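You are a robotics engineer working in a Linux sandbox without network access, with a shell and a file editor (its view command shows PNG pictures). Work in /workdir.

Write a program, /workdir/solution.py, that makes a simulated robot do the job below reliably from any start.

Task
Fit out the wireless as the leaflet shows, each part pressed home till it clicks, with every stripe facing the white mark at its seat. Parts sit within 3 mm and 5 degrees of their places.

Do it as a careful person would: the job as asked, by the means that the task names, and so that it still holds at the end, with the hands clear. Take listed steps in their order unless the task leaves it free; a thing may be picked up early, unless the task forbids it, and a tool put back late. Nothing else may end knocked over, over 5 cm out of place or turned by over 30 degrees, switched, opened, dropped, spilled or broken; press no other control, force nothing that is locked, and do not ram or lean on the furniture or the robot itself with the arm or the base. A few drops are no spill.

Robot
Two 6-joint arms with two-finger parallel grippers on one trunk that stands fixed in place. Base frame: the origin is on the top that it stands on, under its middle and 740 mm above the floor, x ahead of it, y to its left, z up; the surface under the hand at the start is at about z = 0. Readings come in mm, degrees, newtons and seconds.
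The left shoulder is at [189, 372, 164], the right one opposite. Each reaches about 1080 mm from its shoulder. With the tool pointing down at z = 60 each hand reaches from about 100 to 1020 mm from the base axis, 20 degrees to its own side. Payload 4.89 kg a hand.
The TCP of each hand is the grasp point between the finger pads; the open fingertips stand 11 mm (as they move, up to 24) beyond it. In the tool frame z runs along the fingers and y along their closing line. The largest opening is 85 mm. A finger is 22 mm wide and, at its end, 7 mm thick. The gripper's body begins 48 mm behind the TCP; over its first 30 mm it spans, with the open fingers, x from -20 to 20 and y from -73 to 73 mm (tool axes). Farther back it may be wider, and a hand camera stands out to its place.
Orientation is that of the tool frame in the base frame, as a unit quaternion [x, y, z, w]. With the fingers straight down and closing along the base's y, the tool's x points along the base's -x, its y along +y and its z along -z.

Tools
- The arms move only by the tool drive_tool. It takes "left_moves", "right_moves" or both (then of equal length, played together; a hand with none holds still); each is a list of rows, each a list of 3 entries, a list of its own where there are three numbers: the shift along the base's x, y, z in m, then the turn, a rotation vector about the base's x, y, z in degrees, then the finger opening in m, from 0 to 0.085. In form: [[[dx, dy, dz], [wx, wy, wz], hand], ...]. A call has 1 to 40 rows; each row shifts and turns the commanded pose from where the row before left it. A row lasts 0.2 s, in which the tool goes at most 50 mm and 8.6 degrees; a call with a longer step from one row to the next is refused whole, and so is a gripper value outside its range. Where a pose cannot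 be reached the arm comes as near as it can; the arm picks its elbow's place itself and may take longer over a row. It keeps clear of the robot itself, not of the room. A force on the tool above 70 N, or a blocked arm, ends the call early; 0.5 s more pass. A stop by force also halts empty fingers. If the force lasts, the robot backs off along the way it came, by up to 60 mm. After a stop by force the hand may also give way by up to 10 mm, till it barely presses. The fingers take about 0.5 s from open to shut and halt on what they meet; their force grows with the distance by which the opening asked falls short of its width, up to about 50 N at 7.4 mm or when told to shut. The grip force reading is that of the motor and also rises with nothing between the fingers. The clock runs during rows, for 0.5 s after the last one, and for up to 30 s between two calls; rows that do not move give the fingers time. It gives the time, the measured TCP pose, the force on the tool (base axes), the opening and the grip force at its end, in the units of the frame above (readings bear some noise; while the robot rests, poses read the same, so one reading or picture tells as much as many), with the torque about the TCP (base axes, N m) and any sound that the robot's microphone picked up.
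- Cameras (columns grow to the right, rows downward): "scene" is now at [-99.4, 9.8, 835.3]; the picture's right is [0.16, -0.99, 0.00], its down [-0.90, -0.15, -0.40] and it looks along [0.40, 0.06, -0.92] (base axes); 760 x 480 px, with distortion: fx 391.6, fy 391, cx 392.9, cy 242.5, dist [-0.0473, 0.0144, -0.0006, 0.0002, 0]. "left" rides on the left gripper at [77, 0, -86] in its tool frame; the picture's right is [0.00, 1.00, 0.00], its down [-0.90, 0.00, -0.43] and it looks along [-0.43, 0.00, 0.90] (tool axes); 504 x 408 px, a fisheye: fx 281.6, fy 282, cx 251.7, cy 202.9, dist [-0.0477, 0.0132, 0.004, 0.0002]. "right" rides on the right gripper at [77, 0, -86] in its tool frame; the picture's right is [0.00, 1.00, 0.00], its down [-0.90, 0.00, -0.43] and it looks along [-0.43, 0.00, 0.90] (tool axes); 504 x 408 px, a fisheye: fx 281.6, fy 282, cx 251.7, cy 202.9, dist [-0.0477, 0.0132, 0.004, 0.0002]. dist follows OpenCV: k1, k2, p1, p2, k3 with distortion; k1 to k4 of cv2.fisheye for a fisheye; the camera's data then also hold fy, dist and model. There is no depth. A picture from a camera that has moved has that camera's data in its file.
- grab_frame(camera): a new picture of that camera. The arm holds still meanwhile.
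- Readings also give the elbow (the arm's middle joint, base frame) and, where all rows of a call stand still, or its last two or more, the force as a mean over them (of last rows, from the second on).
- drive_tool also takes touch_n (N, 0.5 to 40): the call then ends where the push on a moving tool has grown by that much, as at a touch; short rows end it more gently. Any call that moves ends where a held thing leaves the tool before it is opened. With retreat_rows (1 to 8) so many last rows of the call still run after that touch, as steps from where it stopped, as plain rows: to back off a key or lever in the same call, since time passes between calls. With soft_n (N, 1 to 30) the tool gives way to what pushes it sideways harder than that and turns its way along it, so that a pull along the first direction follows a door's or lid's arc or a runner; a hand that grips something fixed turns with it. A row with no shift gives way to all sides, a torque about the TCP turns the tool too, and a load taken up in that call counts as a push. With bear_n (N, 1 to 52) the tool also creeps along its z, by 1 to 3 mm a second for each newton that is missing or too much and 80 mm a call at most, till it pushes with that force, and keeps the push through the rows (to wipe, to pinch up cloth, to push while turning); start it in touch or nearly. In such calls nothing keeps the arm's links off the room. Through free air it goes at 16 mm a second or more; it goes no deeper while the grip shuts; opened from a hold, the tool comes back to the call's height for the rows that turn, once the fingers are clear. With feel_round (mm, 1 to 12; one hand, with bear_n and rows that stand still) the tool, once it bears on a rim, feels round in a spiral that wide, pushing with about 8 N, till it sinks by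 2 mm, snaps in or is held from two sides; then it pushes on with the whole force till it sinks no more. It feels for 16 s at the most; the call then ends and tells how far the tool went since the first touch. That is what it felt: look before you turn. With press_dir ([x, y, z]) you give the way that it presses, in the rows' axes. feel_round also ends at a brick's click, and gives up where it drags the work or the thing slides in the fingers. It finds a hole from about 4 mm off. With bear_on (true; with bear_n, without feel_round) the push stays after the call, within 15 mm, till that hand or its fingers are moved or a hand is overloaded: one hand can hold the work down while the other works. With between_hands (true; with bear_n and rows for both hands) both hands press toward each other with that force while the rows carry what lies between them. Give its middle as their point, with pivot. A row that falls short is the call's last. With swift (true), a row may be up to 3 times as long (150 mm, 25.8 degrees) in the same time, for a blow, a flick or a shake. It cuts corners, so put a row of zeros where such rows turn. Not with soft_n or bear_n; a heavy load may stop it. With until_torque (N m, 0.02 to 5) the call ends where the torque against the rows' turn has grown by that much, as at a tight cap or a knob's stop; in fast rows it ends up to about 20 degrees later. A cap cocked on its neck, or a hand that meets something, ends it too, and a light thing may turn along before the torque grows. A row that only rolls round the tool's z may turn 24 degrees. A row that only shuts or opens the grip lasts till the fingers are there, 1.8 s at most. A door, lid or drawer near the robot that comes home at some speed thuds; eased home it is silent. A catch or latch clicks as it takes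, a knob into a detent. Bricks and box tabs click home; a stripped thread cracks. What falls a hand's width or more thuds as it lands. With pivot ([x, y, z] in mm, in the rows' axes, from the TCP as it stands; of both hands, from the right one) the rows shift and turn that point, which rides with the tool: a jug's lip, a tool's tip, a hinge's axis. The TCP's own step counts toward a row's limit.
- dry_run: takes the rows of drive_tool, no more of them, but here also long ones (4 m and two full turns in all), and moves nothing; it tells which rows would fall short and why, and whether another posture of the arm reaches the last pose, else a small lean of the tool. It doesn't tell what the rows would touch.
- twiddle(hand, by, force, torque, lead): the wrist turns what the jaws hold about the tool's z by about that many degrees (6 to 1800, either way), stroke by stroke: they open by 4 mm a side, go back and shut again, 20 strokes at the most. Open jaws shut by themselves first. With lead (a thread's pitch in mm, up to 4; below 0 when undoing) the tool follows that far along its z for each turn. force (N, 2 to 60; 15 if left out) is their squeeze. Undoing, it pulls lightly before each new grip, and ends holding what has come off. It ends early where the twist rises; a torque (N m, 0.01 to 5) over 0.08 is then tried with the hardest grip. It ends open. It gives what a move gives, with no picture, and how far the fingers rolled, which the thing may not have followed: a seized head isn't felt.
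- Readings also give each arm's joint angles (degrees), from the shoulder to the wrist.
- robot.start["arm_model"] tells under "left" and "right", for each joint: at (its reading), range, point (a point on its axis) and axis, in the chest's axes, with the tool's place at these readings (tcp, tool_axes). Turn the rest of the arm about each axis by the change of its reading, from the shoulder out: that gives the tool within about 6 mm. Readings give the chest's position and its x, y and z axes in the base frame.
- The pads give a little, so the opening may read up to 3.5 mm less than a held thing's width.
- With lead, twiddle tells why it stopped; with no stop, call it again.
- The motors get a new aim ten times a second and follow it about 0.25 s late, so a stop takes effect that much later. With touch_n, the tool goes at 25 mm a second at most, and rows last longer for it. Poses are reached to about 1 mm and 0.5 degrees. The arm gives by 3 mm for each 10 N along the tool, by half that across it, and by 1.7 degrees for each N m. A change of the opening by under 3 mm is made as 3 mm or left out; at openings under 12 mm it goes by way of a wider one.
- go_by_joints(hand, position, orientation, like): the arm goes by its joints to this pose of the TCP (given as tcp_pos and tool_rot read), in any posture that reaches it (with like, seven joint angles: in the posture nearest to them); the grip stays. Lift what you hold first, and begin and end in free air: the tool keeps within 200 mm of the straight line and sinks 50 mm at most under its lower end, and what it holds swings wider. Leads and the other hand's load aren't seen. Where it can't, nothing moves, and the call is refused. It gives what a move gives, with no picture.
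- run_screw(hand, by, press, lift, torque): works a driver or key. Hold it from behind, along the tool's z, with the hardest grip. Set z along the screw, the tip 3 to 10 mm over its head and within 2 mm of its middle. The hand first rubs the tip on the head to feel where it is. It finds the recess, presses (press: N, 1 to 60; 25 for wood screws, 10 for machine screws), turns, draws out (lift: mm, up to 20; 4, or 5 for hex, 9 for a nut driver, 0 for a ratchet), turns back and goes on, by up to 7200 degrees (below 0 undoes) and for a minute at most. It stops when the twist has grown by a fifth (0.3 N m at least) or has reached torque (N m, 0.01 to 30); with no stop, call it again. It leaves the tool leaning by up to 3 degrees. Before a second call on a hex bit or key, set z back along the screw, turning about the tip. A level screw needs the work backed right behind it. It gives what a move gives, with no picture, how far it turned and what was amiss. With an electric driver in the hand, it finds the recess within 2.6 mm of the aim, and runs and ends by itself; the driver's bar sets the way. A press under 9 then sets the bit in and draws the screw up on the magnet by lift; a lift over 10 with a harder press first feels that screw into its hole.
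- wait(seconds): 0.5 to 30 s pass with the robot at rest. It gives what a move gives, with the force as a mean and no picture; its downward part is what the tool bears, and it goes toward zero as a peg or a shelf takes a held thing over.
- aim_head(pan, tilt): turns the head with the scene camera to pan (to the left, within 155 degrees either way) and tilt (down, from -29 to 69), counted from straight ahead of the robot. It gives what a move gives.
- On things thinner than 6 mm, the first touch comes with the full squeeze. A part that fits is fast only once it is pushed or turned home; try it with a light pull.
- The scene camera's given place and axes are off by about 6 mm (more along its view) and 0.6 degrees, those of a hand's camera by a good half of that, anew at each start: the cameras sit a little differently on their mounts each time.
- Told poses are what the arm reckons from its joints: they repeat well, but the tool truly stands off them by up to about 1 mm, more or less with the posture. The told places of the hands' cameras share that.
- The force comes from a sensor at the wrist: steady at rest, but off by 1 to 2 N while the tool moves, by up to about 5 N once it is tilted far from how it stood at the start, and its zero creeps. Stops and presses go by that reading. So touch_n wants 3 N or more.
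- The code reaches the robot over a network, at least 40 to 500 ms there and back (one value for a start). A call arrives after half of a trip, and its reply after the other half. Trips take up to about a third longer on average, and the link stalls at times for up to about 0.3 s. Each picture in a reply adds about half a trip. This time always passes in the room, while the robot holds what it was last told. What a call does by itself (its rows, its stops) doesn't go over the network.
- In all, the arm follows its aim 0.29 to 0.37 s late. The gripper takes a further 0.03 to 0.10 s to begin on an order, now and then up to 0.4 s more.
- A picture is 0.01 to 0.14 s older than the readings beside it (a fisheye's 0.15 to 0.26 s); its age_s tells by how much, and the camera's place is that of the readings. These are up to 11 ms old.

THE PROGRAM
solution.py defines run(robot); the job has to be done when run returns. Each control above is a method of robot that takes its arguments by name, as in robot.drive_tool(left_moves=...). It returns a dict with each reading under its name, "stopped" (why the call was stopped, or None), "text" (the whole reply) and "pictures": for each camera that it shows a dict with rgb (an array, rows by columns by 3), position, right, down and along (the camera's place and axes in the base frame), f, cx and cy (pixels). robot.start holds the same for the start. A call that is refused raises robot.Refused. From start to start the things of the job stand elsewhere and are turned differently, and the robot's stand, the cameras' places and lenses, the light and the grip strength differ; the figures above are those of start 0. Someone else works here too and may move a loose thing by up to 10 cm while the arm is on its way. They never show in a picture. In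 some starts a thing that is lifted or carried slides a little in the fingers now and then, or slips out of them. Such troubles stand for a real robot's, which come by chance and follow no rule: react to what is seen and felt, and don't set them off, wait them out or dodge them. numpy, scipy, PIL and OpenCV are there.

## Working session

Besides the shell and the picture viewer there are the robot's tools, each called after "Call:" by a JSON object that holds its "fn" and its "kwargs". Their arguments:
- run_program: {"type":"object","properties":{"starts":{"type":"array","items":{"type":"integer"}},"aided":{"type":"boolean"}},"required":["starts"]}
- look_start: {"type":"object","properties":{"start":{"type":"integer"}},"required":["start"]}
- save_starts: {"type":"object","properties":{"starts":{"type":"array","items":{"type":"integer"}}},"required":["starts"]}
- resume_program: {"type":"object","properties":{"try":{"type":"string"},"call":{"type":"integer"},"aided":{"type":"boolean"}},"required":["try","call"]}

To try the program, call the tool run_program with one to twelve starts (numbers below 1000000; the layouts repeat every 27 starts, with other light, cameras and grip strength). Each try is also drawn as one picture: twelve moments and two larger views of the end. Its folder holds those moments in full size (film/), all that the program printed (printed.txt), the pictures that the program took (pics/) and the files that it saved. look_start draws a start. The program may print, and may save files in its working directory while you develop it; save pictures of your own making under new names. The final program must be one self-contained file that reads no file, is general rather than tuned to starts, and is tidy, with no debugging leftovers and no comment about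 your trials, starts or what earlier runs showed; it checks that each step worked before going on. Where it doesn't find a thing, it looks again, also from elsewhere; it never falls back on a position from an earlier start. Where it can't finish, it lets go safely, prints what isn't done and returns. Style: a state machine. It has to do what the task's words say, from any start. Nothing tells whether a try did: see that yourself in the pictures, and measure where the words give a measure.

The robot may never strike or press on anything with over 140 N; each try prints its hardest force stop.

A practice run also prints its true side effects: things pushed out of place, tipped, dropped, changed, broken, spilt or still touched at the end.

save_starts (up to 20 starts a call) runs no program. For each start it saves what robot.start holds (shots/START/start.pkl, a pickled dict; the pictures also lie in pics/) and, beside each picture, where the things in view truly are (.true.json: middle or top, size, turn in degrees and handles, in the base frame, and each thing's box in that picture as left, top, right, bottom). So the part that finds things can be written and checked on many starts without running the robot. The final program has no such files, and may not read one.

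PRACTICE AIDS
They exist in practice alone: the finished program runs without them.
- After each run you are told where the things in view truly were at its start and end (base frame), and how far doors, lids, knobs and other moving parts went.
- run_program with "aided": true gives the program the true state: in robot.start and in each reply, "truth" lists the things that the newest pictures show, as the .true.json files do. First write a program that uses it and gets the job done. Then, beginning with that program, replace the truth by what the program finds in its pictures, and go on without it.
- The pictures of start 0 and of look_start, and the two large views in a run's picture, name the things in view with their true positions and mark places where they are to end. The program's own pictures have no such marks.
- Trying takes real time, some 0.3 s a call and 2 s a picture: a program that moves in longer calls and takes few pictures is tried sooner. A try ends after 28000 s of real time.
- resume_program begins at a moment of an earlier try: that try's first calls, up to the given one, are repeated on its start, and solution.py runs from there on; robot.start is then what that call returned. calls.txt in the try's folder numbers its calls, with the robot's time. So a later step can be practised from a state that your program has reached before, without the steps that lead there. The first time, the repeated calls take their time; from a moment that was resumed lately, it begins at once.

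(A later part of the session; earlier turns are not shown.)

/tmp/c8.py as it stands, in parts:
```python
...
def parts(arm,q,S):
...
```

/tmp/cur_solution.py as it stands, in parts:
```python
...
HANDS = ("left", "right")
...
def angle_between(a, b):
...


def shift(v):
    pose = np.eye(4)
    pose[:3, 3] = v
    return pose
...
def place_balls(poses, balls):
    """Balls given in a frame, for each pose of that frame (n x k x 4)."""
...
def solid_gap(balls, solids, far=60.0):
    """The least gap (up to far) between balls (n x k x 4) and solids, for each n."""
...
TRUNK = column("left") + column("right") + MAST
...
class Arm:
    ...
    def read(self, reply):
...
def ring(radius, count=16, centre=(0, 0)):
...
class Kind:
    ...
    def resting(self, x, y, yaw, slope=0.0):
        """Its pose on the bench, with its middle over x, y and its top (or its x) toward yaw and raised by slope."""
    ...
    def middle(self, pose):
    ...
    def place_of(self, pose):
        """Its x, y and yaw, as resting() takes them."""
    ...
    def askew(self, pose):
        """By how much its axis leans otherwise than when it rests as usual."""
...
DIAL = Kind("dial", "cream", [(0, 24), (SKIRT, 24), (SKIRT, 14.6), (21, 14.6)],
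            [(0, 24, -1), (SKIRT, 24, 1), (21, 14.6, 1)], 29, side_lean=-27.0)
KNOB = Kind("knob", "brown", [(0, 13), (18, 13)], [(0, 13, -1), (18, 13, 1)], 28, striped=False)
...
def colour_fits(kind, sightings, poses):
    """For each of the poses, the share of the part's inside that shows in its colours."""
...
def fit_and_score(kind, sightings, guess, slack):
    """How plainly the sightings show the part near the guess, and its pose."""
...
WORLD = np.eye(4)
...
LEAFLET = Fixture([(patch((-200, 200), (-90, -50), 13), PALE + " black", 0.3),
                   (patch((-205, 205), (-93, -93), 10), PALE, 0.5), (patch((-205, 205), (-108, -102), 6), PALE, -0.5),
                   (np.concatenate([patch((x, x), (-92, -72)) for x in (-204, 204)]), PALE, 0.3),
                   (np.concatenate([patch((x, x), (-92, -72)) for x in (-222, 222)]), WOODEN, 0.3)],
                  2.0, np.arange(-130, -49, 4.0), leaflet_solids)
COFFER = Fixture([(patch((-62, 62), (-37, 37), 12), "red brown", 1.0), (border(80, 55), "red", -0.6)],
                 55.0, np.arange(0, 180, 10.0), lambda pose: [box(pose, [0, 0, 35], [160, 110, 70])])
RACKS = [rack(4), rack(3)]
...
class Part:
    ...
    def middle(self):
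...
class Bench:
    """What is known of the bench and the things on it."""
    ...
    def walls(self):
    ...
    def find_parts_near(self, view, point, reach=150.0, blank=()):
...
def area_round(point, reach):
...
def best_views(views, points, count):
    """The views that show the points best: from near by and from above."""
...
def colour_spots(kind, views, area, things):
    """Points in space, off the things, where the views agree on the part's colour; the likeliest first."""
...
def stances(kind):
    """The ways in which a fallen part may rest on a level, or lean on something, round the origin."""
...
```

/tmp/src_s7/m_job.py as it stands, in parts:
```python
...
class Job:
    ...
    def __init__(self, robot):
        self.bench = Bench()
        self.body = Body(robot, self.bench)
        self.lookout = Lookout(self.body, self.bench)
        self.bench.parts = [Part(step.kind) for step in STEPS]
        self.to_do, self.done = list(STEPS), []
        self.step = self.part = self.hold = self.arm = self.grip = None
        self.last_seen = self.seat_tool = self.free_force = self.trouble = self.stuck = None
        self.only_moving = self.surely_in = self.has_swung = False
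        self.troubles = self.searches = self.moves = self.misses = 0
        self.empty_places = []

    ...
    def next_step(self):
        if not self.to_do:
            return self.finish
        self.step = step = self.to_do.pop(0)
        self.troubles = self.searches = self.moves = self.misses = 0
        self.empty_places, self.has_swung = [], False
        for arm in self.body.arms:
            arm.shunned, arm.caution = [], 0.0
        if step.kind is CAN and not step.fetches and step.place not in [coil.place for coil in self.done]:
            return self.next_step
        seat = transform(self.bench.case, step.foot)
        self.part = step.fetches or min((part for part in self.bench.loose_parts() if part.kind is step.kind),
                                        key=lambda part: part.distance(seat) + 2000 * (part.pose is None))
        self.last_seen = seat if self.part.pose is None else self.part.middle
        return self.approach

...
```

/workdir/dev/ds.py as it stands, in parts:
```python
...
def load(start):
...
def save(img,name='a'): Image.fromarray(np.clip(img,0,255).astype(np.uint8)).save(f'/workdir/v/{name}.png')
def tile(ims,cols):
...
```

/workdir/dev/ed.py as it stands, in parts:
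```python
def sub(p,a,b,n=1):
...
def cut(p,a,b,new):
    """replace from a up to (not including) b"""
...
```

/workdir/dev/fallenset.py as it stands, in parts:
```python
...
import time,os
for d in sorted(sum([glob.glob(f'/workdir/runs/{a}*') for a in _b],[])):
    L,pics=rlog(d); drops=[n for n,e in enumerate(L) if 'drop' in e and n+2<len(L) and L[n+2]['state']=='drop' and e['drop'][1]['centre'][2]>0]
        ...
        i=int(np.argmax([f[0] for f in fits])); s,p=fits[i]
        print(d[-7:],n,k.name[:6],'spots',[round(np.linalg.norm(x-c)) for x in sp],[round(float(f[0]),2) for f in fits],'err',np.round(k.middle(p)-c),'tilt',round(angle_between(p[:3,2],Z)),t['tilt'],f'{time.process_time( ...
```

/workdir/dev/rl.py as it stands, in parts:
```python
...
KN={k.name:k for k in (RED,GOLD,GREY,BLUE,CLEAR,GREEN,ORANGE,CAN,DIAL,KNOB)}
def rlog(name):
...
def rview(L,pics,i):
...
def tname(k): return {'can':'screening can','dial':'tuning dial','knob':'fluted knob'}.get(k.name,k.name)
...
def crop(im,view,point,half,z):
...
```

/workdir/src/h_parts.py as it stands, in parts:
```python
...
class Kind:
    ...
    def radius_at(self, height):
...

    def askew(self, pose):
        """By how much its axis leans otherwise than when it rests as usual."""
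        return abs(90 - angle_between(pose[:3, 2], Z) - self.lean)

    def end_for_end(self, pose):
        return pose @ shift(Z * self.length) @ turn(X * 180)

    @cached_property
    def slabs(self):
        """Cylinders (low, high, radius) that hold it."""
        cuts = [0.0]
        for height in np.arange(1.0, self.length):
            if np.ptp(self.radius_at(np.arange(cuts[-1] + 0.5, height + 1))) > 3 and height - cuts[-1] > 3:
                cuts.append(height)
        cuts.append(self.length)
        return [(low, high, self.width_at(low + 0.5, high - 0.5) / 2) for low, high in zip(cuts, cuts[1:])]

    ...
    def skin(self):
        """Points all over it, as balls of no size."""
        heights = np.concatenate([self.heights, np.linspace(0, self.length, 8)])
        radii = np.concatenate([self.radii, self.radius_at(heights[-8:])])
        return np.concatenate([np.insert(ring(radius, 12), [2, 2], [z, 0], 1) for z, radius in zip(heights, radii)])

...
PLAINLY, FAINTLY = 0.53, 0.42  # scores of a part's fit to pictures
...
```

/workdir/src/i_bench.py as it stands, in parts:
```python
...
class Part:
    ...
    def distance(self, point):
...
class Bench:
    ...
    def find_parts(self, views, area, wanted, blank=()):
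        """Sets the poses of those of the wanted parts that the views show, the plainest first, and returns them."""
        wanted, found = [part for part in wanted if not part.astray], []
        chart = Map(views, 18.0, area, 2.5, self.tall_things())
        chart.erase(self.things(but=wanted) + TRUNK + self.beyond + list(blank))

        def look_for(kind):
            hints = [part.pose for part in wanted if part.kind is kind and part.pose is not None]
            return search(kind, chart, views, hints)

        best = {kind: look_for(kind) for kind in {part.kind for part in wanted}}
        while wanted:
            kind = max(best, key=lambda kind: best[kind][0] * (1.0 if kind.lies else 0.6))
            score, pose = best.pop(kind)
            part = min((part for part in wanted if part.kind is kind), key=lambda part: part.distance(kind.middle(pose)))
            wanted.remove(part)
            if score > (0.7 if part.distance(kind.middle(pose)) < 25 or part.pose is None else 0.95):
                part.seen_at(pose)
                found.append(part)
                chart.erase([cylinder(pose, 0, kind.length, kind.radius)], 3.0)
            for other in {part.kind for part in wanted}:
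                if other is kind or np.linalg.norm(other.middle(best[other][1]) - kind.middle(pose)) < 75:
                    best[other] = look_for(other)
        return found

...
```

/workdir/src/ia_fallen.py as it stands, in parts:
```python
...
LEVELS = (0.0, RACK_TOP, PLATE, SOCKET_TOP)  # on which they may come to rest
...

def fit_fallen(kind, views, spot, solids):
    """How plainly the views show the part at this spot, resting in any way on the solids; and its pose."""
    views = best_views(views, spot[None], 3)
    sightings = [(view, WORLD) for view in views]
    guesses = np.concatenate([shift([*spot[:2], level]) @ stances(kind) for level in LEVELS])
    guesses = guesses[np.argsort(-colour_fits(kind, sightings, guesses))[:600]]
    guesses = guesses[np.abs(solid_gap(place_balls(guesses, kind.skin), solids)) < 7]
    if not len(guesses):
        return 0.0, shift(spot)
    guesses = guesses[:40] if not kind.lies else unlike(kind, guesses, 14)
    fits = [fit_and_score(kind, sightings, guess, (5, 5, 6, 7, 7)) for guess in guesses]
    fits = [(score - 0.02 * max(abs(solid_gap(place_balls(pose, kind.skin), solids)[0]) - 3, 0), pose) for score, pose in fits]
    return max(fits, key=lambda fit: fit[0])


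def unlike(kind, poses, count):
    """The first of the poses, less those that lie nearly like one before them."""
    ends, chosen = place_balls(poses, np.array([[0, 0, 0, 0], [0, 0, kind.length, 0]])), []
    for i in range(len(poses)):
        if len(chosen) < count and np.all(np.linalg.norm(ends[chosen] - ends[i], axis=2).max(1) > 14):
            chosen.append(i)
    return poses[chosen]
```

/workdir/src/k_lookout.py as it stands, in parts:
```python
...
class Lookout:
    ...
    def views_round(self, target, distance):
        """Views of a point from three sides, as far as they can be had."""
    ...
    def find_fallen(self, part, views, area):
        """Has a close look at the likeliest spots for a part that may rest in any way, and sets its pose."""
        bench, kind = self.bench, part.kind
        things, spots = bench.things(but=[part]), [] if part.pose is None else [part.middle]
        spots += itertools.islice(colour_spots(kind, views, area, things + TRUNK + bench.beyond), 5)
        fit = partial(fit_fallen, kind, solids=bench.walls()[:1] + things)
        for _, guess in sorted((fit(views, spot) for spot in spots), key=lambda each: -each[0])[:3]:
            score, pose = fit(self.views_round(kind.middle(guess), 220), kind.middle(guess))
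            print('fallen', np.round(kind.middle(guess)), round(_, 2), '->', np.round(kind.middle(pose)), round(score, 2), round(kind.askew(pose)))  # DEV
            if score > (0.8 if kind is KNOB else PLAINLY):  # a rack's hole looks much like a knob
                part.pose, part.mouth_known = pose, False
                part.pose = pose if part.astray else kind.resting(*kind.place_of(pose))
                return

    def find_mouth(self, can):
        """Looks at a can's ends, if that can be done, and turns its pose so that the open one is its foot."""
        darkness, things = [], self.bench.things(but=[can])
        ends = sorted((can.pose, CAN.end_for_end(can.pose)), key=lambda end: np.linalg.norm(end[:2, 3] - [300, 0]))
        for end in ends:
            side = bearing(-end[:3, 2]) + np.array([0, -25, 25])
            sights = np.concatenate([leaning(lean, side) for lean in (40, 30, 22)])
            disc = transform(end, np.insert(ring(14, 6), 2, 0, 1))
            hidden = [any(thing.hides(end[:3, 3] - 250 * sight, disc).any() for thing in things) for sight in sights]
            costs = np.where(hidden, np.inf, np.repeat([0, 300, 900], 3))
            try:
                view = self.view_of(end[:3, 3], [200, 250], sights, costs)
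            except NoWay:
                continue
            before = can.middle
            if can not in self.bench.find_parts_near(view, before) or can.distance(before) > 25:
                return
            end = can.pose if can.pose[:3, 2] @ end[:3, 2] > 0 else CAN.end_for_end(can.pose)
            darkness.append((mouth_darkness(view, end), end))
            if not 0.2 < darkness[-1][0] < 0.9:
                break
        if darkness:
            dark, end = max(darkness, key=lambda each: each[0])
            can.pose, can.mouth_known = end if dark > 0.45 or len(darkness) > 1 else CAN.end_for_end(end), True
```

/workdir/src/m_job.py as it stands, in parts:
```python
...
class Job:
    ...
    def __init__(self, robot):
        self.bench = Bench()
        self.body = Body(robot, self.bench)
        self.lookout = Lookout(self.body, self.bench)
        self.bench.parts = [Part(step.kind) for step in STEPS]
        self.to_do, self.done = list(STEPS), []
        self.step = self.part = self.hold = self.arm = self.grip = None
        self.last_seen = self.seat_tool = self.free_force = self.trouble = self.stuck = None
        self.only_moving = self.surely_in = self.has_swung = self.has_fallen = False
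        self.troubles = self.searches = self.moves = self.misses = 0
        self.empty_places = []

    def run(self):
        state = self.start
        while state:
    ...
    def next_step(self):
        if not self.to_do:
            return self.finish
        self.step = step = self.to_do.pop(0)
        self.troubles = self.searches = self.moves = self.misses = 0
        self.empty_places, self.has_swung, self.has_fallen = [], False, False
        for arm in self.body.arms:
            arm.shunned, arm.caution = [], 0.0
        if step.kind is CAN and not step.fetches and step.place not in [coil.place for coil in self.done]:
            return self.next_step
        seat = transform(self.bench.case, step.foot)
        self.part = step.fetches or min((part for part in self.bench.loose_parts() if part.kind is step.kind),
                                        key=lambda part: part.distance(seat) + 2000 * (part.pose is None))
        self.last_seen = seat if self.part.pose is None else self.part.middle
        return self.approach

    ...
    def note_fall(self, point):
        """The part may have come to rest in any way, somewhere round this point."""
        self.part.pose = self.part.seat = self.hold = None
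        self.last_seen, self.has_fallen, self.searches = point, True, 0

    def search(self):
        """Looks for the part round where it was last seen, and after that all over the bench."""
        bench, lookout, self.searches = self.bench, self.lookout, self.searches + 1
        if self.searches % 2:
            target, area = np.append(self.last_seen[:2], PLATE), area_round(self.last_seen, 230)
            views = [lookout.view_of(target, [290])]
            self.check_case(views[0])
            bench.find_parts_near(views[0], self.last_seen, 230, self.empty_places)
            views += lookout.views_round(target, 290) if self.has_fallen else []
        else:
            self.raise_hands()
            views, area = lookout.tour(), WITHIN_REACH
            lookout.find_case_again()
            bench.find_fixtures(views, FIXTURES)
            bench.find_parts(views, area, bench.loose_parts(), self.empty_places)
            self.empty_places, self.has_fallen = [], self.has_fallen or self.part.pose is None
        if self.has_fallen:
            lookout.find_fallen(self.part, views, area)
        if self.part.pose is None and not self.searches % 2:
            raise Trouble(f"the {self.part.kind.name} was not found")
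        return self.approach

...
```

```bash
cd /workdir && cat dev/show.py; grep -n "next_step dial" -A32 runs/025_start54/trace.txt | cut -c1-330; grep -n "next_step dial" -A12 runs/025_start55/trace.txt | cut -c1-250; python3 - <<'EOF'
__name__='x'
exec(open('/workdir/dev/rl.py').read())
ims=[]
for d,ns in (('025_start54',(81,82,83,84)),('025_start55',(102,103,104))):
    L,pics=rlog(d)
    for n in ns:
        e=L[n]; v=rview(L,pics,n); t=[t for t in e['truth'] if 'dial' in t['name']]
        nxt=L[n+1]['part']
        print(d,n,e['state'],e['hand'],'believed',None if e['part'] is None else np.round(DIAL.middle(e['part']),1),'true',[(x['centre'],x['tilt']) for x in t],'tool',np.round(e['tools'][e['hand']][:3,3]),np.round(e['tools'][e['hand']][:3,2],2))
        ims.append(v.rgb)
save(tile(ims,4))
EOF
```

```text
"""show.py RUN i j k ... : the looks with the believed hold / part drawn"""
_a=__import__('sys').argv[1:]
exec(open('/workdir/dev/rl.py').read())
L,pics=rlog(_a[0]); ims=[]; half=int(__import__('os').environ.get('HALF',0))
for i in map(int,_a[1:]):
    e=L[i]; v=rview(L,pics,i); k=KN.get(e['step']); W=None
    if e['hold']: W=e['tools'][e['hold'][0]]@e['hold'][2]
    elif e['part'] is not None: W=e['part']
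    im=cv2.resize(v.rgb,None,fx=2,fy=2,interpolation=cv2.INTER_CUBIC)
    if W is not None:
        try: im=draw(v,k,W,2,im=im)
        except Exception as x: print(x)
        t=truth_of(e,k,k.middle(W))
        print(i,e['state'],e['hand'],'believed',np.round(k.middle(W)),np.round(W[:3,2],2),'true',t and (t['centre'],t['yaw'],t['tilt']))
    if half and W is not None: im=crop(im,v,k.middle(W),half,2)
    else: im=cv2.resize(im,None,fx=.5,fy=.5,interpolation=cv2.INTER_AREA)
    ims.append(label(im[::-1,::-1],f"{i} {e['state']} {e['hand']}"))
save(tile(ims,min(3,len(ims))))
122:[646s cpu50 #81] next_step dial
123-[646s cpu50 #81] approach 
124-approach: no free way for the left arm
125-[648s cpu50 #81] recover 
126-[650s cpu50 #81] approach 
127-[659s cpu51 #82] grasp 
128-grasp: the fingers missed the dial
129-[666s cpu51 #82] recover 
130-[671s cpu51 #82] approach 
131-[674s cpu51 #83] grasp 
132-[674s cpu51 #83] approach 
133-approach: no free way for the left arm
134-[674s cpu51 #83] recover 
135-[676s cpu51 #83] approach 
136-[678s cpu52 #84] grasp 
137-   SHORT left hand out of reach, approached as far as the arm can: row 1 (row 1: the arm would meet the other arm; short by 40.0 mm and 0.0 degrees) [ 75.  29.   0. 105. 152.  73. 136.] [ 60. -10.   0.  30.  20.  90. -49.] [34.4, -261.2, 68.3] [23.9, -213.8, 709.3]
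138-grasp: the fingers missed the dial
139-[684s cpu52 #84] recover 
140-[686s cpu52 #84] approach 
141-[695s cpu52 #85] grasp 
142-  refit 0.61
143-drop: FORCED DROP dial case [310. 132. 107.]
144-[711s cpu53 #86] recover 
145-[712s cpu53 #86] approach 
146-[712s cpu53 #86] search 
147-fallen [319. 137.  71.] 0.71 -> [320. 137.  70.] 0.79 17
148-   FALLEN dial (array([320., 137.,  70.]), 17, np.True_, np.False_) TRUE [([320.0, 137.0, 69.0], 21)]
149-[748s cpu60 #93] approach 
150-[768s cpu74 #94] grasp 
151-  refit 0.68
152-[790s cpu88 #95] lay_down 
153-[801s cpu88 #95] approach 
154-[801s cpu88 #95] search 
135:[808s cpu54 #102] next_step dial
136-[808s cpu54 #102] approach 
137-[813s cpu54 #103] grasp 
138-grasp: the fingers missed the dial
139-[821s cpu54 #103] recover 
140-[825s cpu54 #103] approach 
141-[835s cpu55 #104] grasp 
142-[835s cpu55 #104] approach 
143-[837s cpu55 #105] grasp 
144-  refit 0.34
145-drop: FORCED DROP dial case [304. -55. 111.]
146-[856s cpu57 #106] recover 
147-[857s cpu57 #106] approach 
025_start54 81 approach left believed [ 128.2 -278.8   10.5] true [([118.0, -276.0, 11.0], 0)] tool [ 128. -260.   99.] [ 0.   -0.21 -0.98]
025_start54 82 approach left believed [ 118.8 -276.6   10.5] true [([21.0, -281.0, 11.0], 0)] tool [ 128. -241.   95.] [-0.11 -0.39 -0.91]
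025_start54 83 approach left believed [  21.1 -281.4   10.5] true [([21.0, -281.0, 11.0], 0)] tool [  40. -250.   95.] [-0.21 -0.35 -0.91]
025_start54 84 approach left believed [  21.7 -281.4   10.5] true [([21.0, -281.0, 11.0], 0)] tool [  -6. -257.   95.] [ 0.31 -0.26 -0.91]
025_start55 102 approach left believed [ 531.7 -309.7   10.5] true [([532.0, -309.0, 11.0], 0)] tool [ 532. -309.   99.] [-0.01 -0.   -1.  ]
025_start55 103 approach right believed [ 532.8 -309.9   10.5] true [([476.0, -233.0, 11.0], 0)] tool [ 533. -310.   99.] [-0. -0. -1.]
025_start55 104 approach right believed [ 476.  -232.    10.5] true [([476.0, -233.0, 11.0], 0)] tool [ 476. -232.   99.] [ 0.  0. -1.]
```

View /workdir/v/a.png

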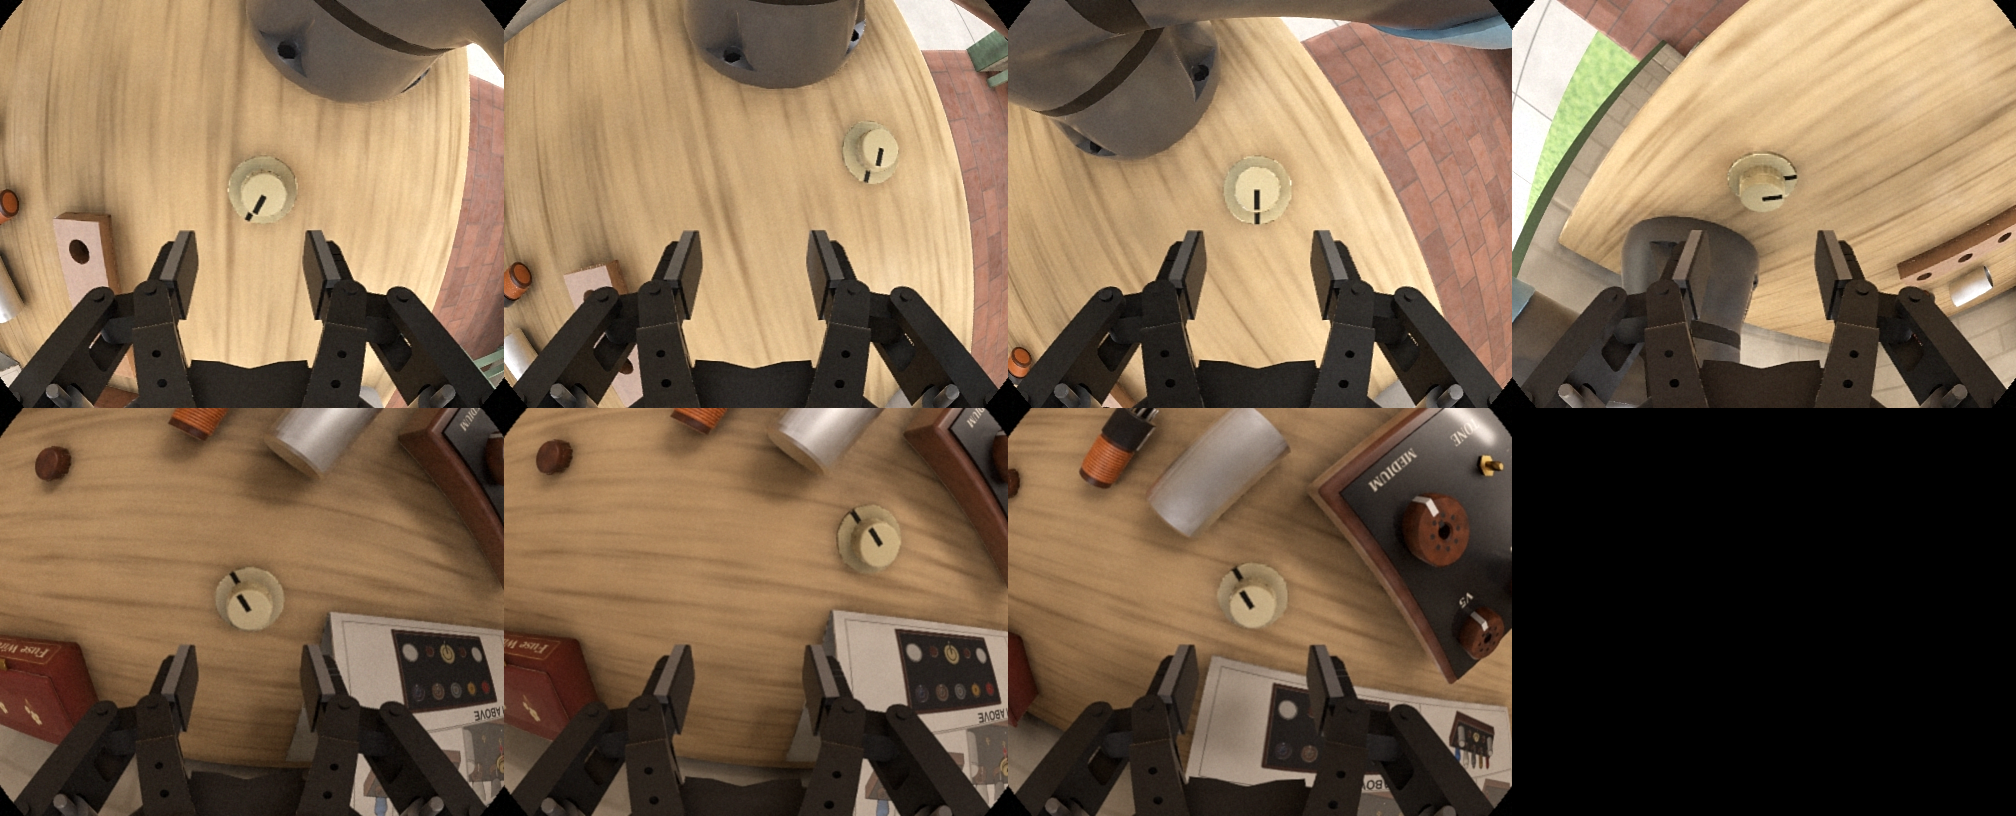

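```bash
cd /workdir && python3 - <<'EOF'
__name__='x'
exec(open('/workdir/dev/rl.py').read())
ims=[]
for d,ns,c in (('025_start54',(125,126,127,132,133,134),(267,57,59)),('025_start55',(134,135,136,137,138,139),(341,-109,59)),('025_start58',(101,102,103,104,131,132),(346,-6,13))):
    L,pics=rlog(d)
    for n in ns:
        v=rview(L,pics,n); ims.append(crop(cv2.resize(v.rgb,None,fx=2,fy=2,interpolation=cv2.INTER_CUBIC),v,c,70,2))
save(tile(ims,6))
EOF
```

```text
(no output)
```

View /workdir/v/a.png

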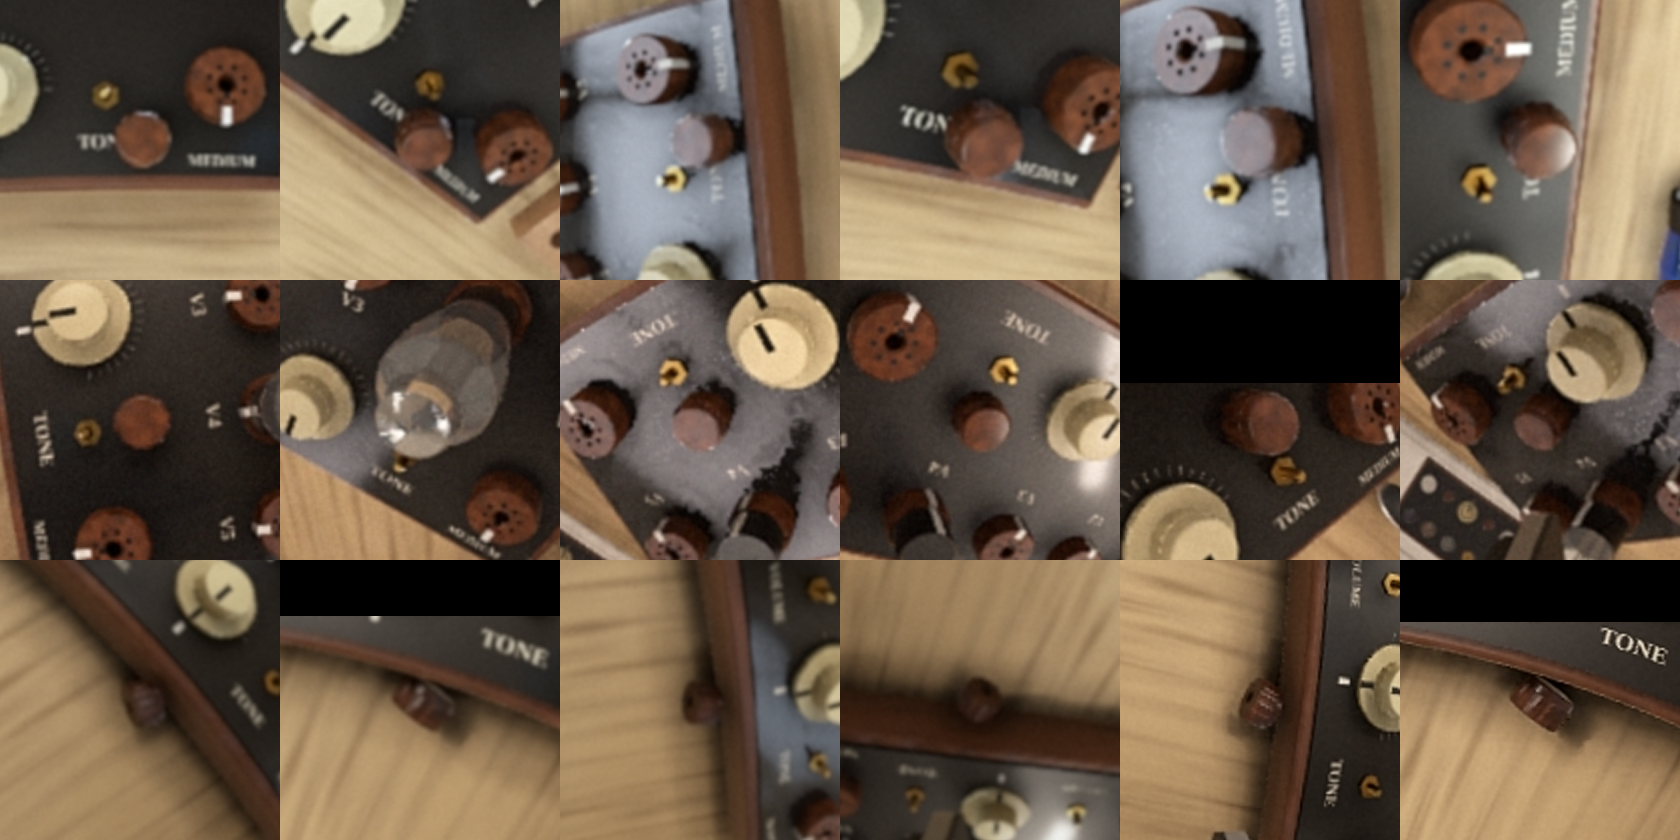

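```bash
cd /workdir && cat > dev/snap.py <<'EOF'
"""snapshot tools: bench_of(snap)"""
__name__='x'
exec(open('/workdir/dev/rl.py').read())
def snaps_of(name): return pickle.load(open(glob.glob(f'/workdir/runs/{name}*')[0]+'/snaps.pkl','rb'))
def bench_of(s):
    b=Bench(); b.unexplored=[]; b.case=s['case']; b.right,b.left,b.back=s['room']
    b.fixtures={t:p for t,p in zip((LEAFLET,COFFER,*RACKS),s['fixtures']) if p is not None}
    b.parts=[Part(KN[n],p,seat,m) for n,p,seat,m in s['parts']]
    return b
EOF
cat > /tmp/t2.py <<'EOF'
exec(open('/workdir/dev/snap.py').read())
for d,n,c,close in (('025_start54',125,(267,57,59),(132,133,134)),('025_start55',134,(341,-109,59),None),('025_start58',101,(346,-6,13),None),('025_start58',127,(346,-6,13),None)):
    L,pics=rlog(d); s=[s for s in snaps_of(d) if s['n']<=n][-1]; b=bench_of(s); vs=[rview(L,pics,i) for i in range(n,n+4)]; c=np.array(c,float)
    things=b.things(); solids=b.walls()[:1]+things
    sp=list(itertools.islice(colour_spots(KNOB,vs,area_round(c,200),things+TRUNK),8)); print(d,[(np.round(x),round(np.linalg.norm(x-c))) for x in sp])
    for views in [vs]+([[rview(L,pics,i) for i in close]] if close else []):
        S=[(v,WORLD) for v in best_views(views,c[None],3)]
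        fits=[fit_and_score(KNOB,S,g,(5,5,6,7,7)) for g in shift([*c[:2],50 if c[2]>50 else 0])@stances(KNOB)]
        print('  ',[(round(float(f[0]),2),round(KNOB.askew(f[1]))) for f in sorted(fits,key=lambda f:-f[0])[:12]])
        print('   up',[round(float(f[0]),2) for f in fits[24:31]],'inv',[round(float(f[0]),2) for f in fits[31:]])
EOF
python3 /tmp/t2.py
```

```text
025_start54 [(array([ 270., -101.,   30.]), 161), (array([270.,  53.,  60.]), 5), (array([298.,  18.,  80.]), 54), (array([298., 193.,  80.]), 141), (array([375., 256.,  90.]), 229), (array([389.,  18.,  80.]), 130), (array([ 270., -143.,   40.]), 201), (array([235., 130.,  40.]), 82)]
   [(0.84, 5), (0.84, 5), (0.83, 105), (0.83, 5), (0.83, 5), (0.83, 1), (0.82, 1), (0.82, 1), (0.75, 76), (0.73, 76), (0.73, 76), (0.72, 75)]
   up [0.82, 0.84, 0.82, 0.84, 0.83, 0.83, 0.83] inv [0.67, 0.69, 0.7, 0.69, 0.68, 0.68, 0.68]
   [(0.76, 103), (0.7, 4), (0.69, 4), (0.69, 4), (0.69, 4), (0.69, 4), (0.68, 4), (0.59, 4), (0.55, 176), (0.54, 176), (0.54, 176), (0.54, 176)]
   up [0.68, 0.69, 0.69, 0.59, 0.7, 0.69, 0.69] inv [0.54, 0.55, 0.54, 0.45, 0.54, 0.54, 0.54]
025_start55 [(array([421., -71.,  80.]), 91), (array([ 393., -155.,   80.]), 73), (array([225., -78.,  80.]), 122), (array([ 239., -309.,   40.]), 225), (array([ 337., -106.,   60.]), 5), (array([225.,  20.,  80.]), 175), (array([ 260., -267.,   70.]), 178), (array([ 169., -113.,   10.]), 179)]
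   [(0.94, 103), (0.93, 102), (0.93, 102), (0.92, 1), (0.92, 1), (0.92, 1), (0.91, 0), (0.91, 1), (0.91, 0), (0.91, 0), (0.88, 101), (0.81, 77)]
   up [0.91, 0.91, 0.92, 0.92, 0.92, 0.91, 0.91] inv [0.76, 0.76, 0.77, 0.77, 0.77, 0.76, 0.76]
025_start58 [(array([349., 144.,  80.]), 164), (array([181., -94.,  20.]), 187), (array([335.,  -3.,  20.]), 13), (array([265., -10.,  40.]), 85), (array([ 181., -136.,   20.]), 210), (array([223., -17.,  40.]), 126), (array([405., 151.,  80.]), 181), (array([ 174., -185.,   20.]), 248)]
   [(0.73, 88), (0.72, 88), (0.71, 88), (0.7, 88), (0.57, 92), (0.55, 92), (0.55, 92), (0.53, 92), (0.51, 86), (0.5, 95), (0.44, 2), (0.42, 2)]
   up [0.42, 0.38, 0.42, 0.38, 0.35, 0.4, 0.44] inv [0.27, 0.23, 0.26, 0.23, 0.2, 0.27, 0.29]
025_start58 []
   [(0.0, 90), (0.0, 90), (0.0, 90), (0.0, 90), (0.0, 90), (0.0, 90), (0.0, 90), (0.0, 90), (0.0, 90), (0.0, 90), (0.0, 90), (0.0, 90)]
   up [0.0, 0.0, 0.0, 0.0, 0.0, 0.0, 0.0] inv [0.0, 0.0, 0.0, 0.0, 0.0, 0.0, 0.0]
```

```bash
cd /workdir && cat > /tmp/e3.py <<'EOF'
exec(open('/workdir/dev/ed.py').read())
cut('src/ia_fallen.py','def fit_fallen(','def unlike(','''def fit_fallen(kind, views, spot, solids):
    """How plainly the views show the part at this spot, resting in any way on the solids; and its pose."""
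    def judge(guess):
        score, pose = fit_and_score(kind, sightings, guess, (5, 5, 6, 7, 7))
        gap = solid_gap(place_balls(pose, kind.skin), solids)[0]
        if gap < -8:  # it has slid onto some known thing
            return 0.0, pose
        tipped = 0 if kind.lies else abs(kind.askew(pose) - kind.askew(guess))
        return score - 0.02 * max(abs(gap) - 3, 0) - 0.005 * tipped, pose

    sightings = [(view, WORLD) for view in best_views(views, spot[None], 4)]
    guesses = np.concatenate([shift([*spot[:2], level]) @ stances(kind) for level in LEVELS])
    guesses = guesses[np.argsort(-colour_fits(kind, sightings, guesses))[:600]]
    guesses = guesses[np.abs(solid_gap(place_balls(guesses, kind.skin), solids)) < 7]
    fits = map(judge, unlike(kind, guesses, 14) if kind.lies else guesses[:40])
    return max(fits, key=lambda fit: fit[0], default=(0.0, shift(spot)))


''')
cut('src/k_lookout.py','        spots += itertools.islice(colour_spots','    def find_mouth','''        spots += itertools.islice(colour_spots(kind, views, area, things + TRUNK + bench.beyond), 7)
        fit, best = partial(fit_fallen, kind, solids=bench.walls()[:1] + things), 0.6
        for rough, guess in sorted((fit(views, spot) for spot in spots), key=lambda each: -each[0])[:3]:
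            if rough < best - 0.12:
                break
            score, pose = fit(self.views_round(kind.middle(guess), 220) + views, kind.middle(guess))
            print('fallen', np.round(kind.middle(guess)), round(rough, 2), '->', np.round(kind.middle(pose)), round(score, 2), round(kind.askew(pose)))  # DEV
            if score > best:
                best, part.pose, part.mouth_known = score, pose, False
                part.pose = pose if part.astray else kind.resting(*kind.place_of(pose))

''')
sub('src/m_job.py','self.only_moving = self.surely_in = self.has_swung = self.has_fallen = False','self.only_moving = self.surely_in = self.has_swung = False')
sub('src/m_job.py','self.empty_places, self.has_swung, self.has_fallen = [], False, False','self.empty_places, self.has_swung = [], False')
sub('src/m_job.py','''        self.empty_places = []

    def run''','''        self.empty_places, self.fallen = [], set()  # places where a part was not; kinds that may rest in any way

    def run''')
sub('src/m_job.py','''        self.last_seen, self.has_fallen, self.searches = point, True, 0
''','''        self.last_seen, self.searches = point, 0
        self.fallen.add(self.part.kind)
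''')
sub('src/m_job.py','if self.has_fallen else []','if self.part.kind in self.fallen else []')
sub('src/m_job.py','''            self.empty_places, self.has_fallen = [], self.has_fallen or self.part.pose is None
        if self.has_fallen:''','''            self.empty_places = []
            if self.part.pose is None:
                self.fallen.add(self.part.kind)
        if self.part.kind in self.fallen:''')
EOF
python3 /tmp/e3.py; cat > dev/refall.py <<'EOF'
"""refall.py RUN.. : the rough stage of find_fallen again, on the searches after drops"""
_r=__import__('sys').argv[1:]
exec(open('/workdir/dev/snap.py').read())
import os
for d in sorted(sum([glob.glob(f'/workdir/runs/{a}*') for a in _r],[])):
  L,pics=rlog(d)
  for s in pickle.load(open(d+'/snaps.pkl','rb')):
    if 'FORCED' not in s['why'] and 'slipped' not in s['why']: continue
    b=bench_of(s); part=b.parts[s['part']]; k=part.kind; n=s['n']
    if os.environ.get('K') and k.name not in os.environ['K']: continue
    idx=list(itertools.takewhile(lambda i:L[i]['state']=='search',range(n,n+7))); vs=[rview(L,pics,i) for i in idx]
    at=k.middle(L[n-1]['tools'][s['hold'][0]]@s['hold'][1]) if 0 else k.middle(s['arms'][HANDS.index(s['hold'][0])][0]@s['hold'][1])
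    b.find_parts_near(vs[0],at,230); things=b.things(but=[part]); solids=b.walls()[:1]+things; t0=time.process_time()
    sp=([] if part.pose is None else [part.middle])+list(itertools.islice(colour_spots(k,vs[:4],area_round(at,230),things+TRUNK),7))
    fits=sorted([fit_fallen(k,vs[:4],x,solids) for x in sp],key=lambda f:-f[0]); out=[]
    ts=[t for i in idx for t in L[i]['truth'] if t['name']==tname(k)]
    for sc,p in fits[:3]:
        t=min(ts,key=lambda t:np.linalg.norm(t['centre']-k.middle(p))); e=np.linalg.norm(t['centre']-k.middle(p))
        out.append(f"{sc:.2f} e{e:.0f}"+(f" tilt {angle_between(p[:3,2],Z):.0f}/{t['tilt']}" if e<15 else ''))
    sc,p=fit_fallen(k,vs,k.middle(fits[0][1]),solids)
    print(d[-7:],n,k.name[:6],out,'close',round(sc,2),round(angle_between(p[:3,2],Z)),f'{time.process_time()-t0:.0f}s',flush=True)
EOF
(python3 dev/refall.py 025_start53 025_start54 025_start55 > /tmp/o1.txt 2>&1 & python3 dev/refall.py 025_start56 025_start57 025_start58 > /tmp/o2.txt 2>&1; wait); cat /tmp/o1.txt /tmp/o2.txt
```

```text
start53 20 blue v ['0.81 e1 tilt 87/87', '0.81 e1 tilt 88/87'] close 0.8 87 6s
start53 48 green  ['0.83 e1 tilt 97/93', '0.83 e1 tilt 97/93', '0.38 e28'] close 0.74 100 7s
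start53 69 can ['0.84 e1 tilt 90/89', '0.84 e1 tilt 90/89', '0.56 e311'] close 0.78 90 8s
start53 97 dial ['0.66 e1 tilt 1/0', '0.66 e1 tilt 1/0', '0.32 e180'] close 0.63 1 15s
start53 112 knob ['0.99 e2 tilt 1/0', '0.99 e2 tilt 1/0', '0.70 e227'] close 0.98 3 14s
start53 129 knob ['1.15 e2 tilt 180/180', '1.15 e2 tilt 180/180', '0.81 e113'] close 1.1 179 15s
start54 19 gold v ['0.81 e0 tilt 91/91', '0.81 e1 tilt 90/91', '0.44 e37'] close 0.8 91 6s
start54 39 green  ['0.73 e1 tilt 100/93', '0.56 e10 tilt 109/93', '0.49 e31'] close 0.63 99 8s
start54 62 can ['0.94 e1 tilt 91/90', '0.94 e1 tilt 91/90', '0.94 e1 tilt 91/90'] close 0.86 90 8s
start54 86 dial ['0.75 e2 tilt 16/21', '0.33 e192', '0.27 e215'] close 0.74 18 12s
start54 111 knob ['0.99 e2 tilt 2/0', '0.99 e2 tilt 2/0', '0.76 e158'] close 0.98 2 13s
start54 125 knob ['0.90 e1 tilt 1/0', '0.84 e2 tilt 0/0', '0.80 e107'] close 0.81 1 13s
start55 20 clear  ['0.71 e274', '0.59 e0 tilt 87/85', '0.54 e212'] close 0.62 85 8s
start55 59 green  ['0.82 e1 tilt 101/92', '0.39 e29'] close 0.78 99 4s
start55 81 can ['0.85 e0 tilt 89/89', '0.84 e0 tilt 89/89', '0.43 e125'] close 0.79 90 6s
start55 106 dial ['0.81 e2 tilt 14/19', '0.46 e242'] close 0.81 15 8s
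start55 120 knob ['0.79 e3 tilt 6/0', '0.72 e113', '0.59 e147'] close 0.86 2 15s
start55 134 knob ['0.86 e1 tilt 3/0', '0.77 e3 tilt 98/0', '0.69 e90'] close 0.83 2 16s
start56 19 gold v ['0.77 e2 tilt 89/91', '0.77 e2 tilt 88/91', '0.63 e3 tilt 90/91'] close 0.85 90 7s
start56 38 green  ['0.77 e3 tilt 99/93', '0.77 e3 tilt 94/93', '0.47 e39'] close 0.74 94 5s
start56 61 can ['0.88 e1 tilt 91/90', '0.88 e1 tilt 91/90', '0.35 e226'] close 0.77 91 7s
start56 83 dial ['0.64 e9 tilt 122/0', '0.48 e6 tilt 15/0', '0.41 e259'] close 0.63 2 14s
start56 100 knob ['1.00 e2 tilt 91/89', '0.88 e1 tilt 1/0', '0.54 e231'] close 0.92 93 12s
start56 139 knob ['1.00 e2 tilt 1/0', '1.00 e2 tilt 1/0', '0.65 e188'] close 0.98 1 17s
start56 147 knob ['1.00 e2 tilt 1/0', '1.00 e2 tilt 1/0', '0.67 e179'] close 0.96 3 14s
start57 19 red va ['0.77 e2 tilt 91/91', '0.76 e2 tilt 93/91', '0.74 e2 tilt 92/91'] close 0.76 91 6s
start57 41 green  ['0.66 e1 tilt 104/93'] close 0.67 102 3s
start57 62 can ['0.90 e1 tilt 92/91', '0.90 e1 tilt 92/91', '0.39 e192'] close 0.9 88 8s
start57 84 dial ['0.77 e1 tilt 2/0', '0.77 e1 tilt 2/0', '0.42 e233'] close 0.61 6 11s
start57 100 knob ['0.83 e1 tilt 93/89', '0.82 e1 tilt 87/89', '0.59 e280'] close 1.1 86 15s
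start57 123 knob ['1.04 e1 tilt 88/89', '0.68 e115', '0.57 e139'] close 0.99 89 19s
start58 20 grey v ['0.82 e1 tilt 86/87', '0.81 e1 tilt 86/87', '0.44 e217'] close 0.82 87 10s
start58 40 green  ['0.77 e1 tilt 179/180'] close 0.75 180 3s
start58 63 can ['0.84 e1 tilt 91/90', '0.38 e172', '0.35 e47'] close 0.79 89 10s
start58 85 dial ['0.87 e1 tilt 4/5', '0.62 e230', '0.38 e139'] close 0.84 4 9s
start58 101 knob ['0.64 e128', '0.53 e182', '0.42 e221'] close 0.61 96 13s
start58 157 knob ['0.86 e97', '0.79 e2 tilt 177/180', '0.69 e99'] close 0.73 89 12s
```

```bash
cd /workdir && sed -n '/def find_fallen/,/def find_mouth/p' src/k_lookout.py && cat > /tmp/t3.py <<'EOF'
exec(open('/workdir/dev/snap.py').read())
for d,n in (('025_start55',20),('025_start53',112)):
    L,pics=rlog(d); s=[s for s in snaps_of(d) if s['n']==n][0]; b=bench_of(s); part=b.parts[s['part']]; k=part.kind
    print(d,[(p.kind.name[:5],None if p.pose is None else np.round(p.middle[:2]).tolist(),p.seat is not None) for p in b.parts])
    at=k.middle(s['arms'][HANDS.index(s['hold'][0])][0]@s['hold'][1]); v=rview(L,pics,n)
    f=b.find_parts_near(v,at,230)
    print(' at',np.round(at),'found',[(p.kind.name[:5],np.round(p.middle[:2]).tolist(),p is part) for p in f])
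    print(' truth',[(t['name'][:8],t['centre']) for t in L[n]['truth']])
EOF
python3 /tmp/t3.py
```

```text
    def find_fallen(self, part, views, area):
        """Has a close look at the likeliest spots for a part that may rest in any way, and sets its pose."""
        bench, kind = self.bench, part.kind
        things, spots = bench.things(but=[part]), [] if part.pose is None else [part.middle]
        spots += itertools.islice(colour_spots(kind, views, area, things + TRUNK + bench.beyond), 7)
        fit, best = partial(fit_fallen, kind, solids=bench.walls()[:1] + things), 0.6
        for rough, guess in sorted((fit(views, spot) for spot in spots), key=lambda each: -each[0])[:3]:
            if rough < best - 0.12:
                break
            score, pose = fit(self.views_round(kind.middle(guess), 220) + views, kind.middle(guess))
            print('fallen', np.round(kind.middle(guess)), round(rough, 2), '->', np.round(kind.middle(pose)), round(score, 2), round(kind.askew(pose)))  # DEV
            if score > best:
                best, part.pose, part.mouth_known = score, pose, False
                part.pose = pose if part.astray else kind.resting(*kind.place_of(pose))

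    def find_mouth(self, can):
025_start55 [('red v', [155.0, 254.0], False), ('gold ', [250.0, 173.0], False), ('grey ', [425.0, 308.0], False), ('blue ', [323.0, -448.0], False), ('clear', None, False), ('green', [470.0, 251.0], False), ('orang', [391.0, -350.0], False), ('can', [330.0, 197.0], False), ('can', [398.0, -280.0], False), ('dial', [531.0, -308.0], False), ('knob', [444.0, -473.0], False), ('knob', [287.0, 370.0], False)]
 at [ 471. -475.   86.] found [('blue ', [323.0, -447.0], False), ('orang', [391.0, -349.0], False), ('clear', [594.0, -429.0], True), ('knob', [436.0, -473.0], False), ('dial', [533.0, -308.0], False)]
 truth [('wireless', [297.0, -67.0, 33.0]), ('red valv', [152.0, 254.0, 15.0]), ('gold val', [253.0, 173.0, 15.0]), ('grey val', [425.0, 308.0, 18.0]), ('clear va', [594.0, -429.0, 19.0]), ('blue val', [324.0, -448.0, 17.0]), ('green co', [469.0, 252.0, 16.0]), ('screenin', [330.0, 196.0, 22.0]), ('orange c', [390.0, -350.0, 15.0]), ('screenin', [399.0, -280.0, 22.0]), ('fluted k', [286.0, 371.0, 9.0]), ('fluted k', [435.0, -473.0, 9.0]), ('tuning d', [532.0, -309.0, 11.0]), ('coffer l', [645.0, -525.0, 59.0]), ('spares c', [646.0, -525.0, 28.0]), ('short va', [227.0, -404.0, 11.0])]
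025_start53 [('red v', [171.0, -109.0], False), ('gold ', [364.0, 85.0], False), ('grey ', [85.0, 204.0], False), ('blue ', None, True), ('clear', [353.0, -378.0], False), ('green', None, True), ('orang', [453.0, -469.0], False), ('can', [224.0, -644.0], False), ('can', None, True), ('dial', None, True), ('knob', None, False), ('knob', [449.0, 94.0], False)]
 at [ 415. -115.  110.] found [('gold ', [363.0, 85.0], False), ('knob', [448.0, 93.0], True)]
 truth [('wireless', [344.0, -157.0, 33.0]), ('red valv', [171.0, -110.0, 15.0]), ('gold val', [364.0, 84.0, 15.0]), ('grey val', [86.0, 204.0, 18.0]), ('clear va', [353.0, -379.0, 19.0]), ('blue val', [390.0, -279.0, 102.0]), ('green co', [310.0, -35.0, 84.0]), ('screenin', [310.0, -35.0, 88.0]), ('orange c', [453.0, -471.0, 15.0]), ('screenin', [227.0, -645.0, 22.0]), ('fluted k', [450.0, 93.0, 9.0]), ('fluted k', [473.0, -131.0, 9.0]), ('tuning d', [304.0, -155.0, 65.0]), ('wireless', [602.0, -113.0, 133.0]), ('short va', [259.0, -453.0, 11.0]), ('long val', [163.0, 137.0, 11.0])]
```

```bash
cd /workdir && cat > /tmp/e4.py <<'EOF'
exec(open('/workdir/dev/ed.py').read())
cut('src/h_parts.py','''        """Points all over it, as balls of no size."""''','''    @cached_property
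    def fillings''','''        """Points all over it and at its middle, as balls of no size."""
        heights = np.linspace(0, self.length, 8)
        rings = [*self.outline, *zip(heights, self.radius_at(heights)), (self.length / 2, 0)]
        return np.concatenate([np.insert(ring(radius, 12), [2, 2], [z, 0], 1) for z, radius in rings])

''')
sub('src/i_bench.py','TRUNK + self.beyond + list(blank))','TRUNK + self.beyond + list(blank), 1.0)')
sub('src/k_lookout.py','things), 0.6\n','things), PLAINLY\n')
sub('src/k_lookout.py','if rough < best - 0.12:','if rough < best - 0.08:')
sub('src/k_lookout.py','''        for rough, guess in sorted((fit(views, spot) for spot in spots), key=lambda each: -each[0])[:3]:
            if rough < best - 0.08:
                break
            score, pose = fit(self.views_round(kind.middle(guess), 220) + views, kind.middle(guess))
''','''        for rough, guess in sorted((fit(views, spot) for spot in spots), key=lambda each: -each[0])[:3]:
            if rough < best - 0.08 or best > PLAINLY and part.distance(kind.middle(guess)) < 10:
                continue
            score, pose = fit(self.views_round(kind.middle(guess), 220) + views, kind.middle(guess))
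''')
EOF
python3 /tmp/e4.py; grep -n "erase(" src/*.py; K="clear valve,knob" python3 dev/refall.py 025_start53 025_start55 & python3 dev/resurvey.py 023 022 > /tmp/o2.txt; wait; cat /tmp/o2.txt
```

```text
src/f_sight.py:105:    def erase(self, solids, margin=0.0):
src/i_bench.py:148:                chart.erase(self.things() + self.beyond, 1.0)
src/i_bench.py:156:        chart.erase(self.things(but=wanted) + TRUNK + self.beyond + list(blank), 1.0)
src/i_bench.py:171:                chart.erase([cylinder(pose, 0, kind.length, kind.radius)], 3.0)
src/i_bench.py:197:            chart.erase(thing.solids(pose), 1.0)
start53 112 knob ['0.89 e3 tilt 1/0', '0.70 e227', '0.64 e100'] close 0.89 3 11s
start53 129 knob ['1.15 e2 tilt 180/180', '1.15 e2 tilt 180/180', '0.81 e113'] close 1.1 179 14s
start55 20 clear  ['0.65 e274', '0.59 e0 tilt 87/85', '0.54 e212'] close 0.24 76 8s
start55 120 knob ['0.79 e3 tilt 6/0', '0.72 e113', '0.59 e147'] close 0.86 2 13s
start55 134 knob ['0.77 e3 tilt 98/0', '0.77 e1 tilt 3/0', '0.69 e90'] close 0.8 2 11s
022_start37 []
022_start38 []
022_start39 []
022_start40 []
022_start41 []
022_start42 []
022_start43 []
022_start44 []
023_start45 []
023_start46 []
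023_start47 []
023_start48 []
023_start49 []
023_start50 []
023_start51 ['dial [ 423. -112.] off 16']
023_start52 []
```

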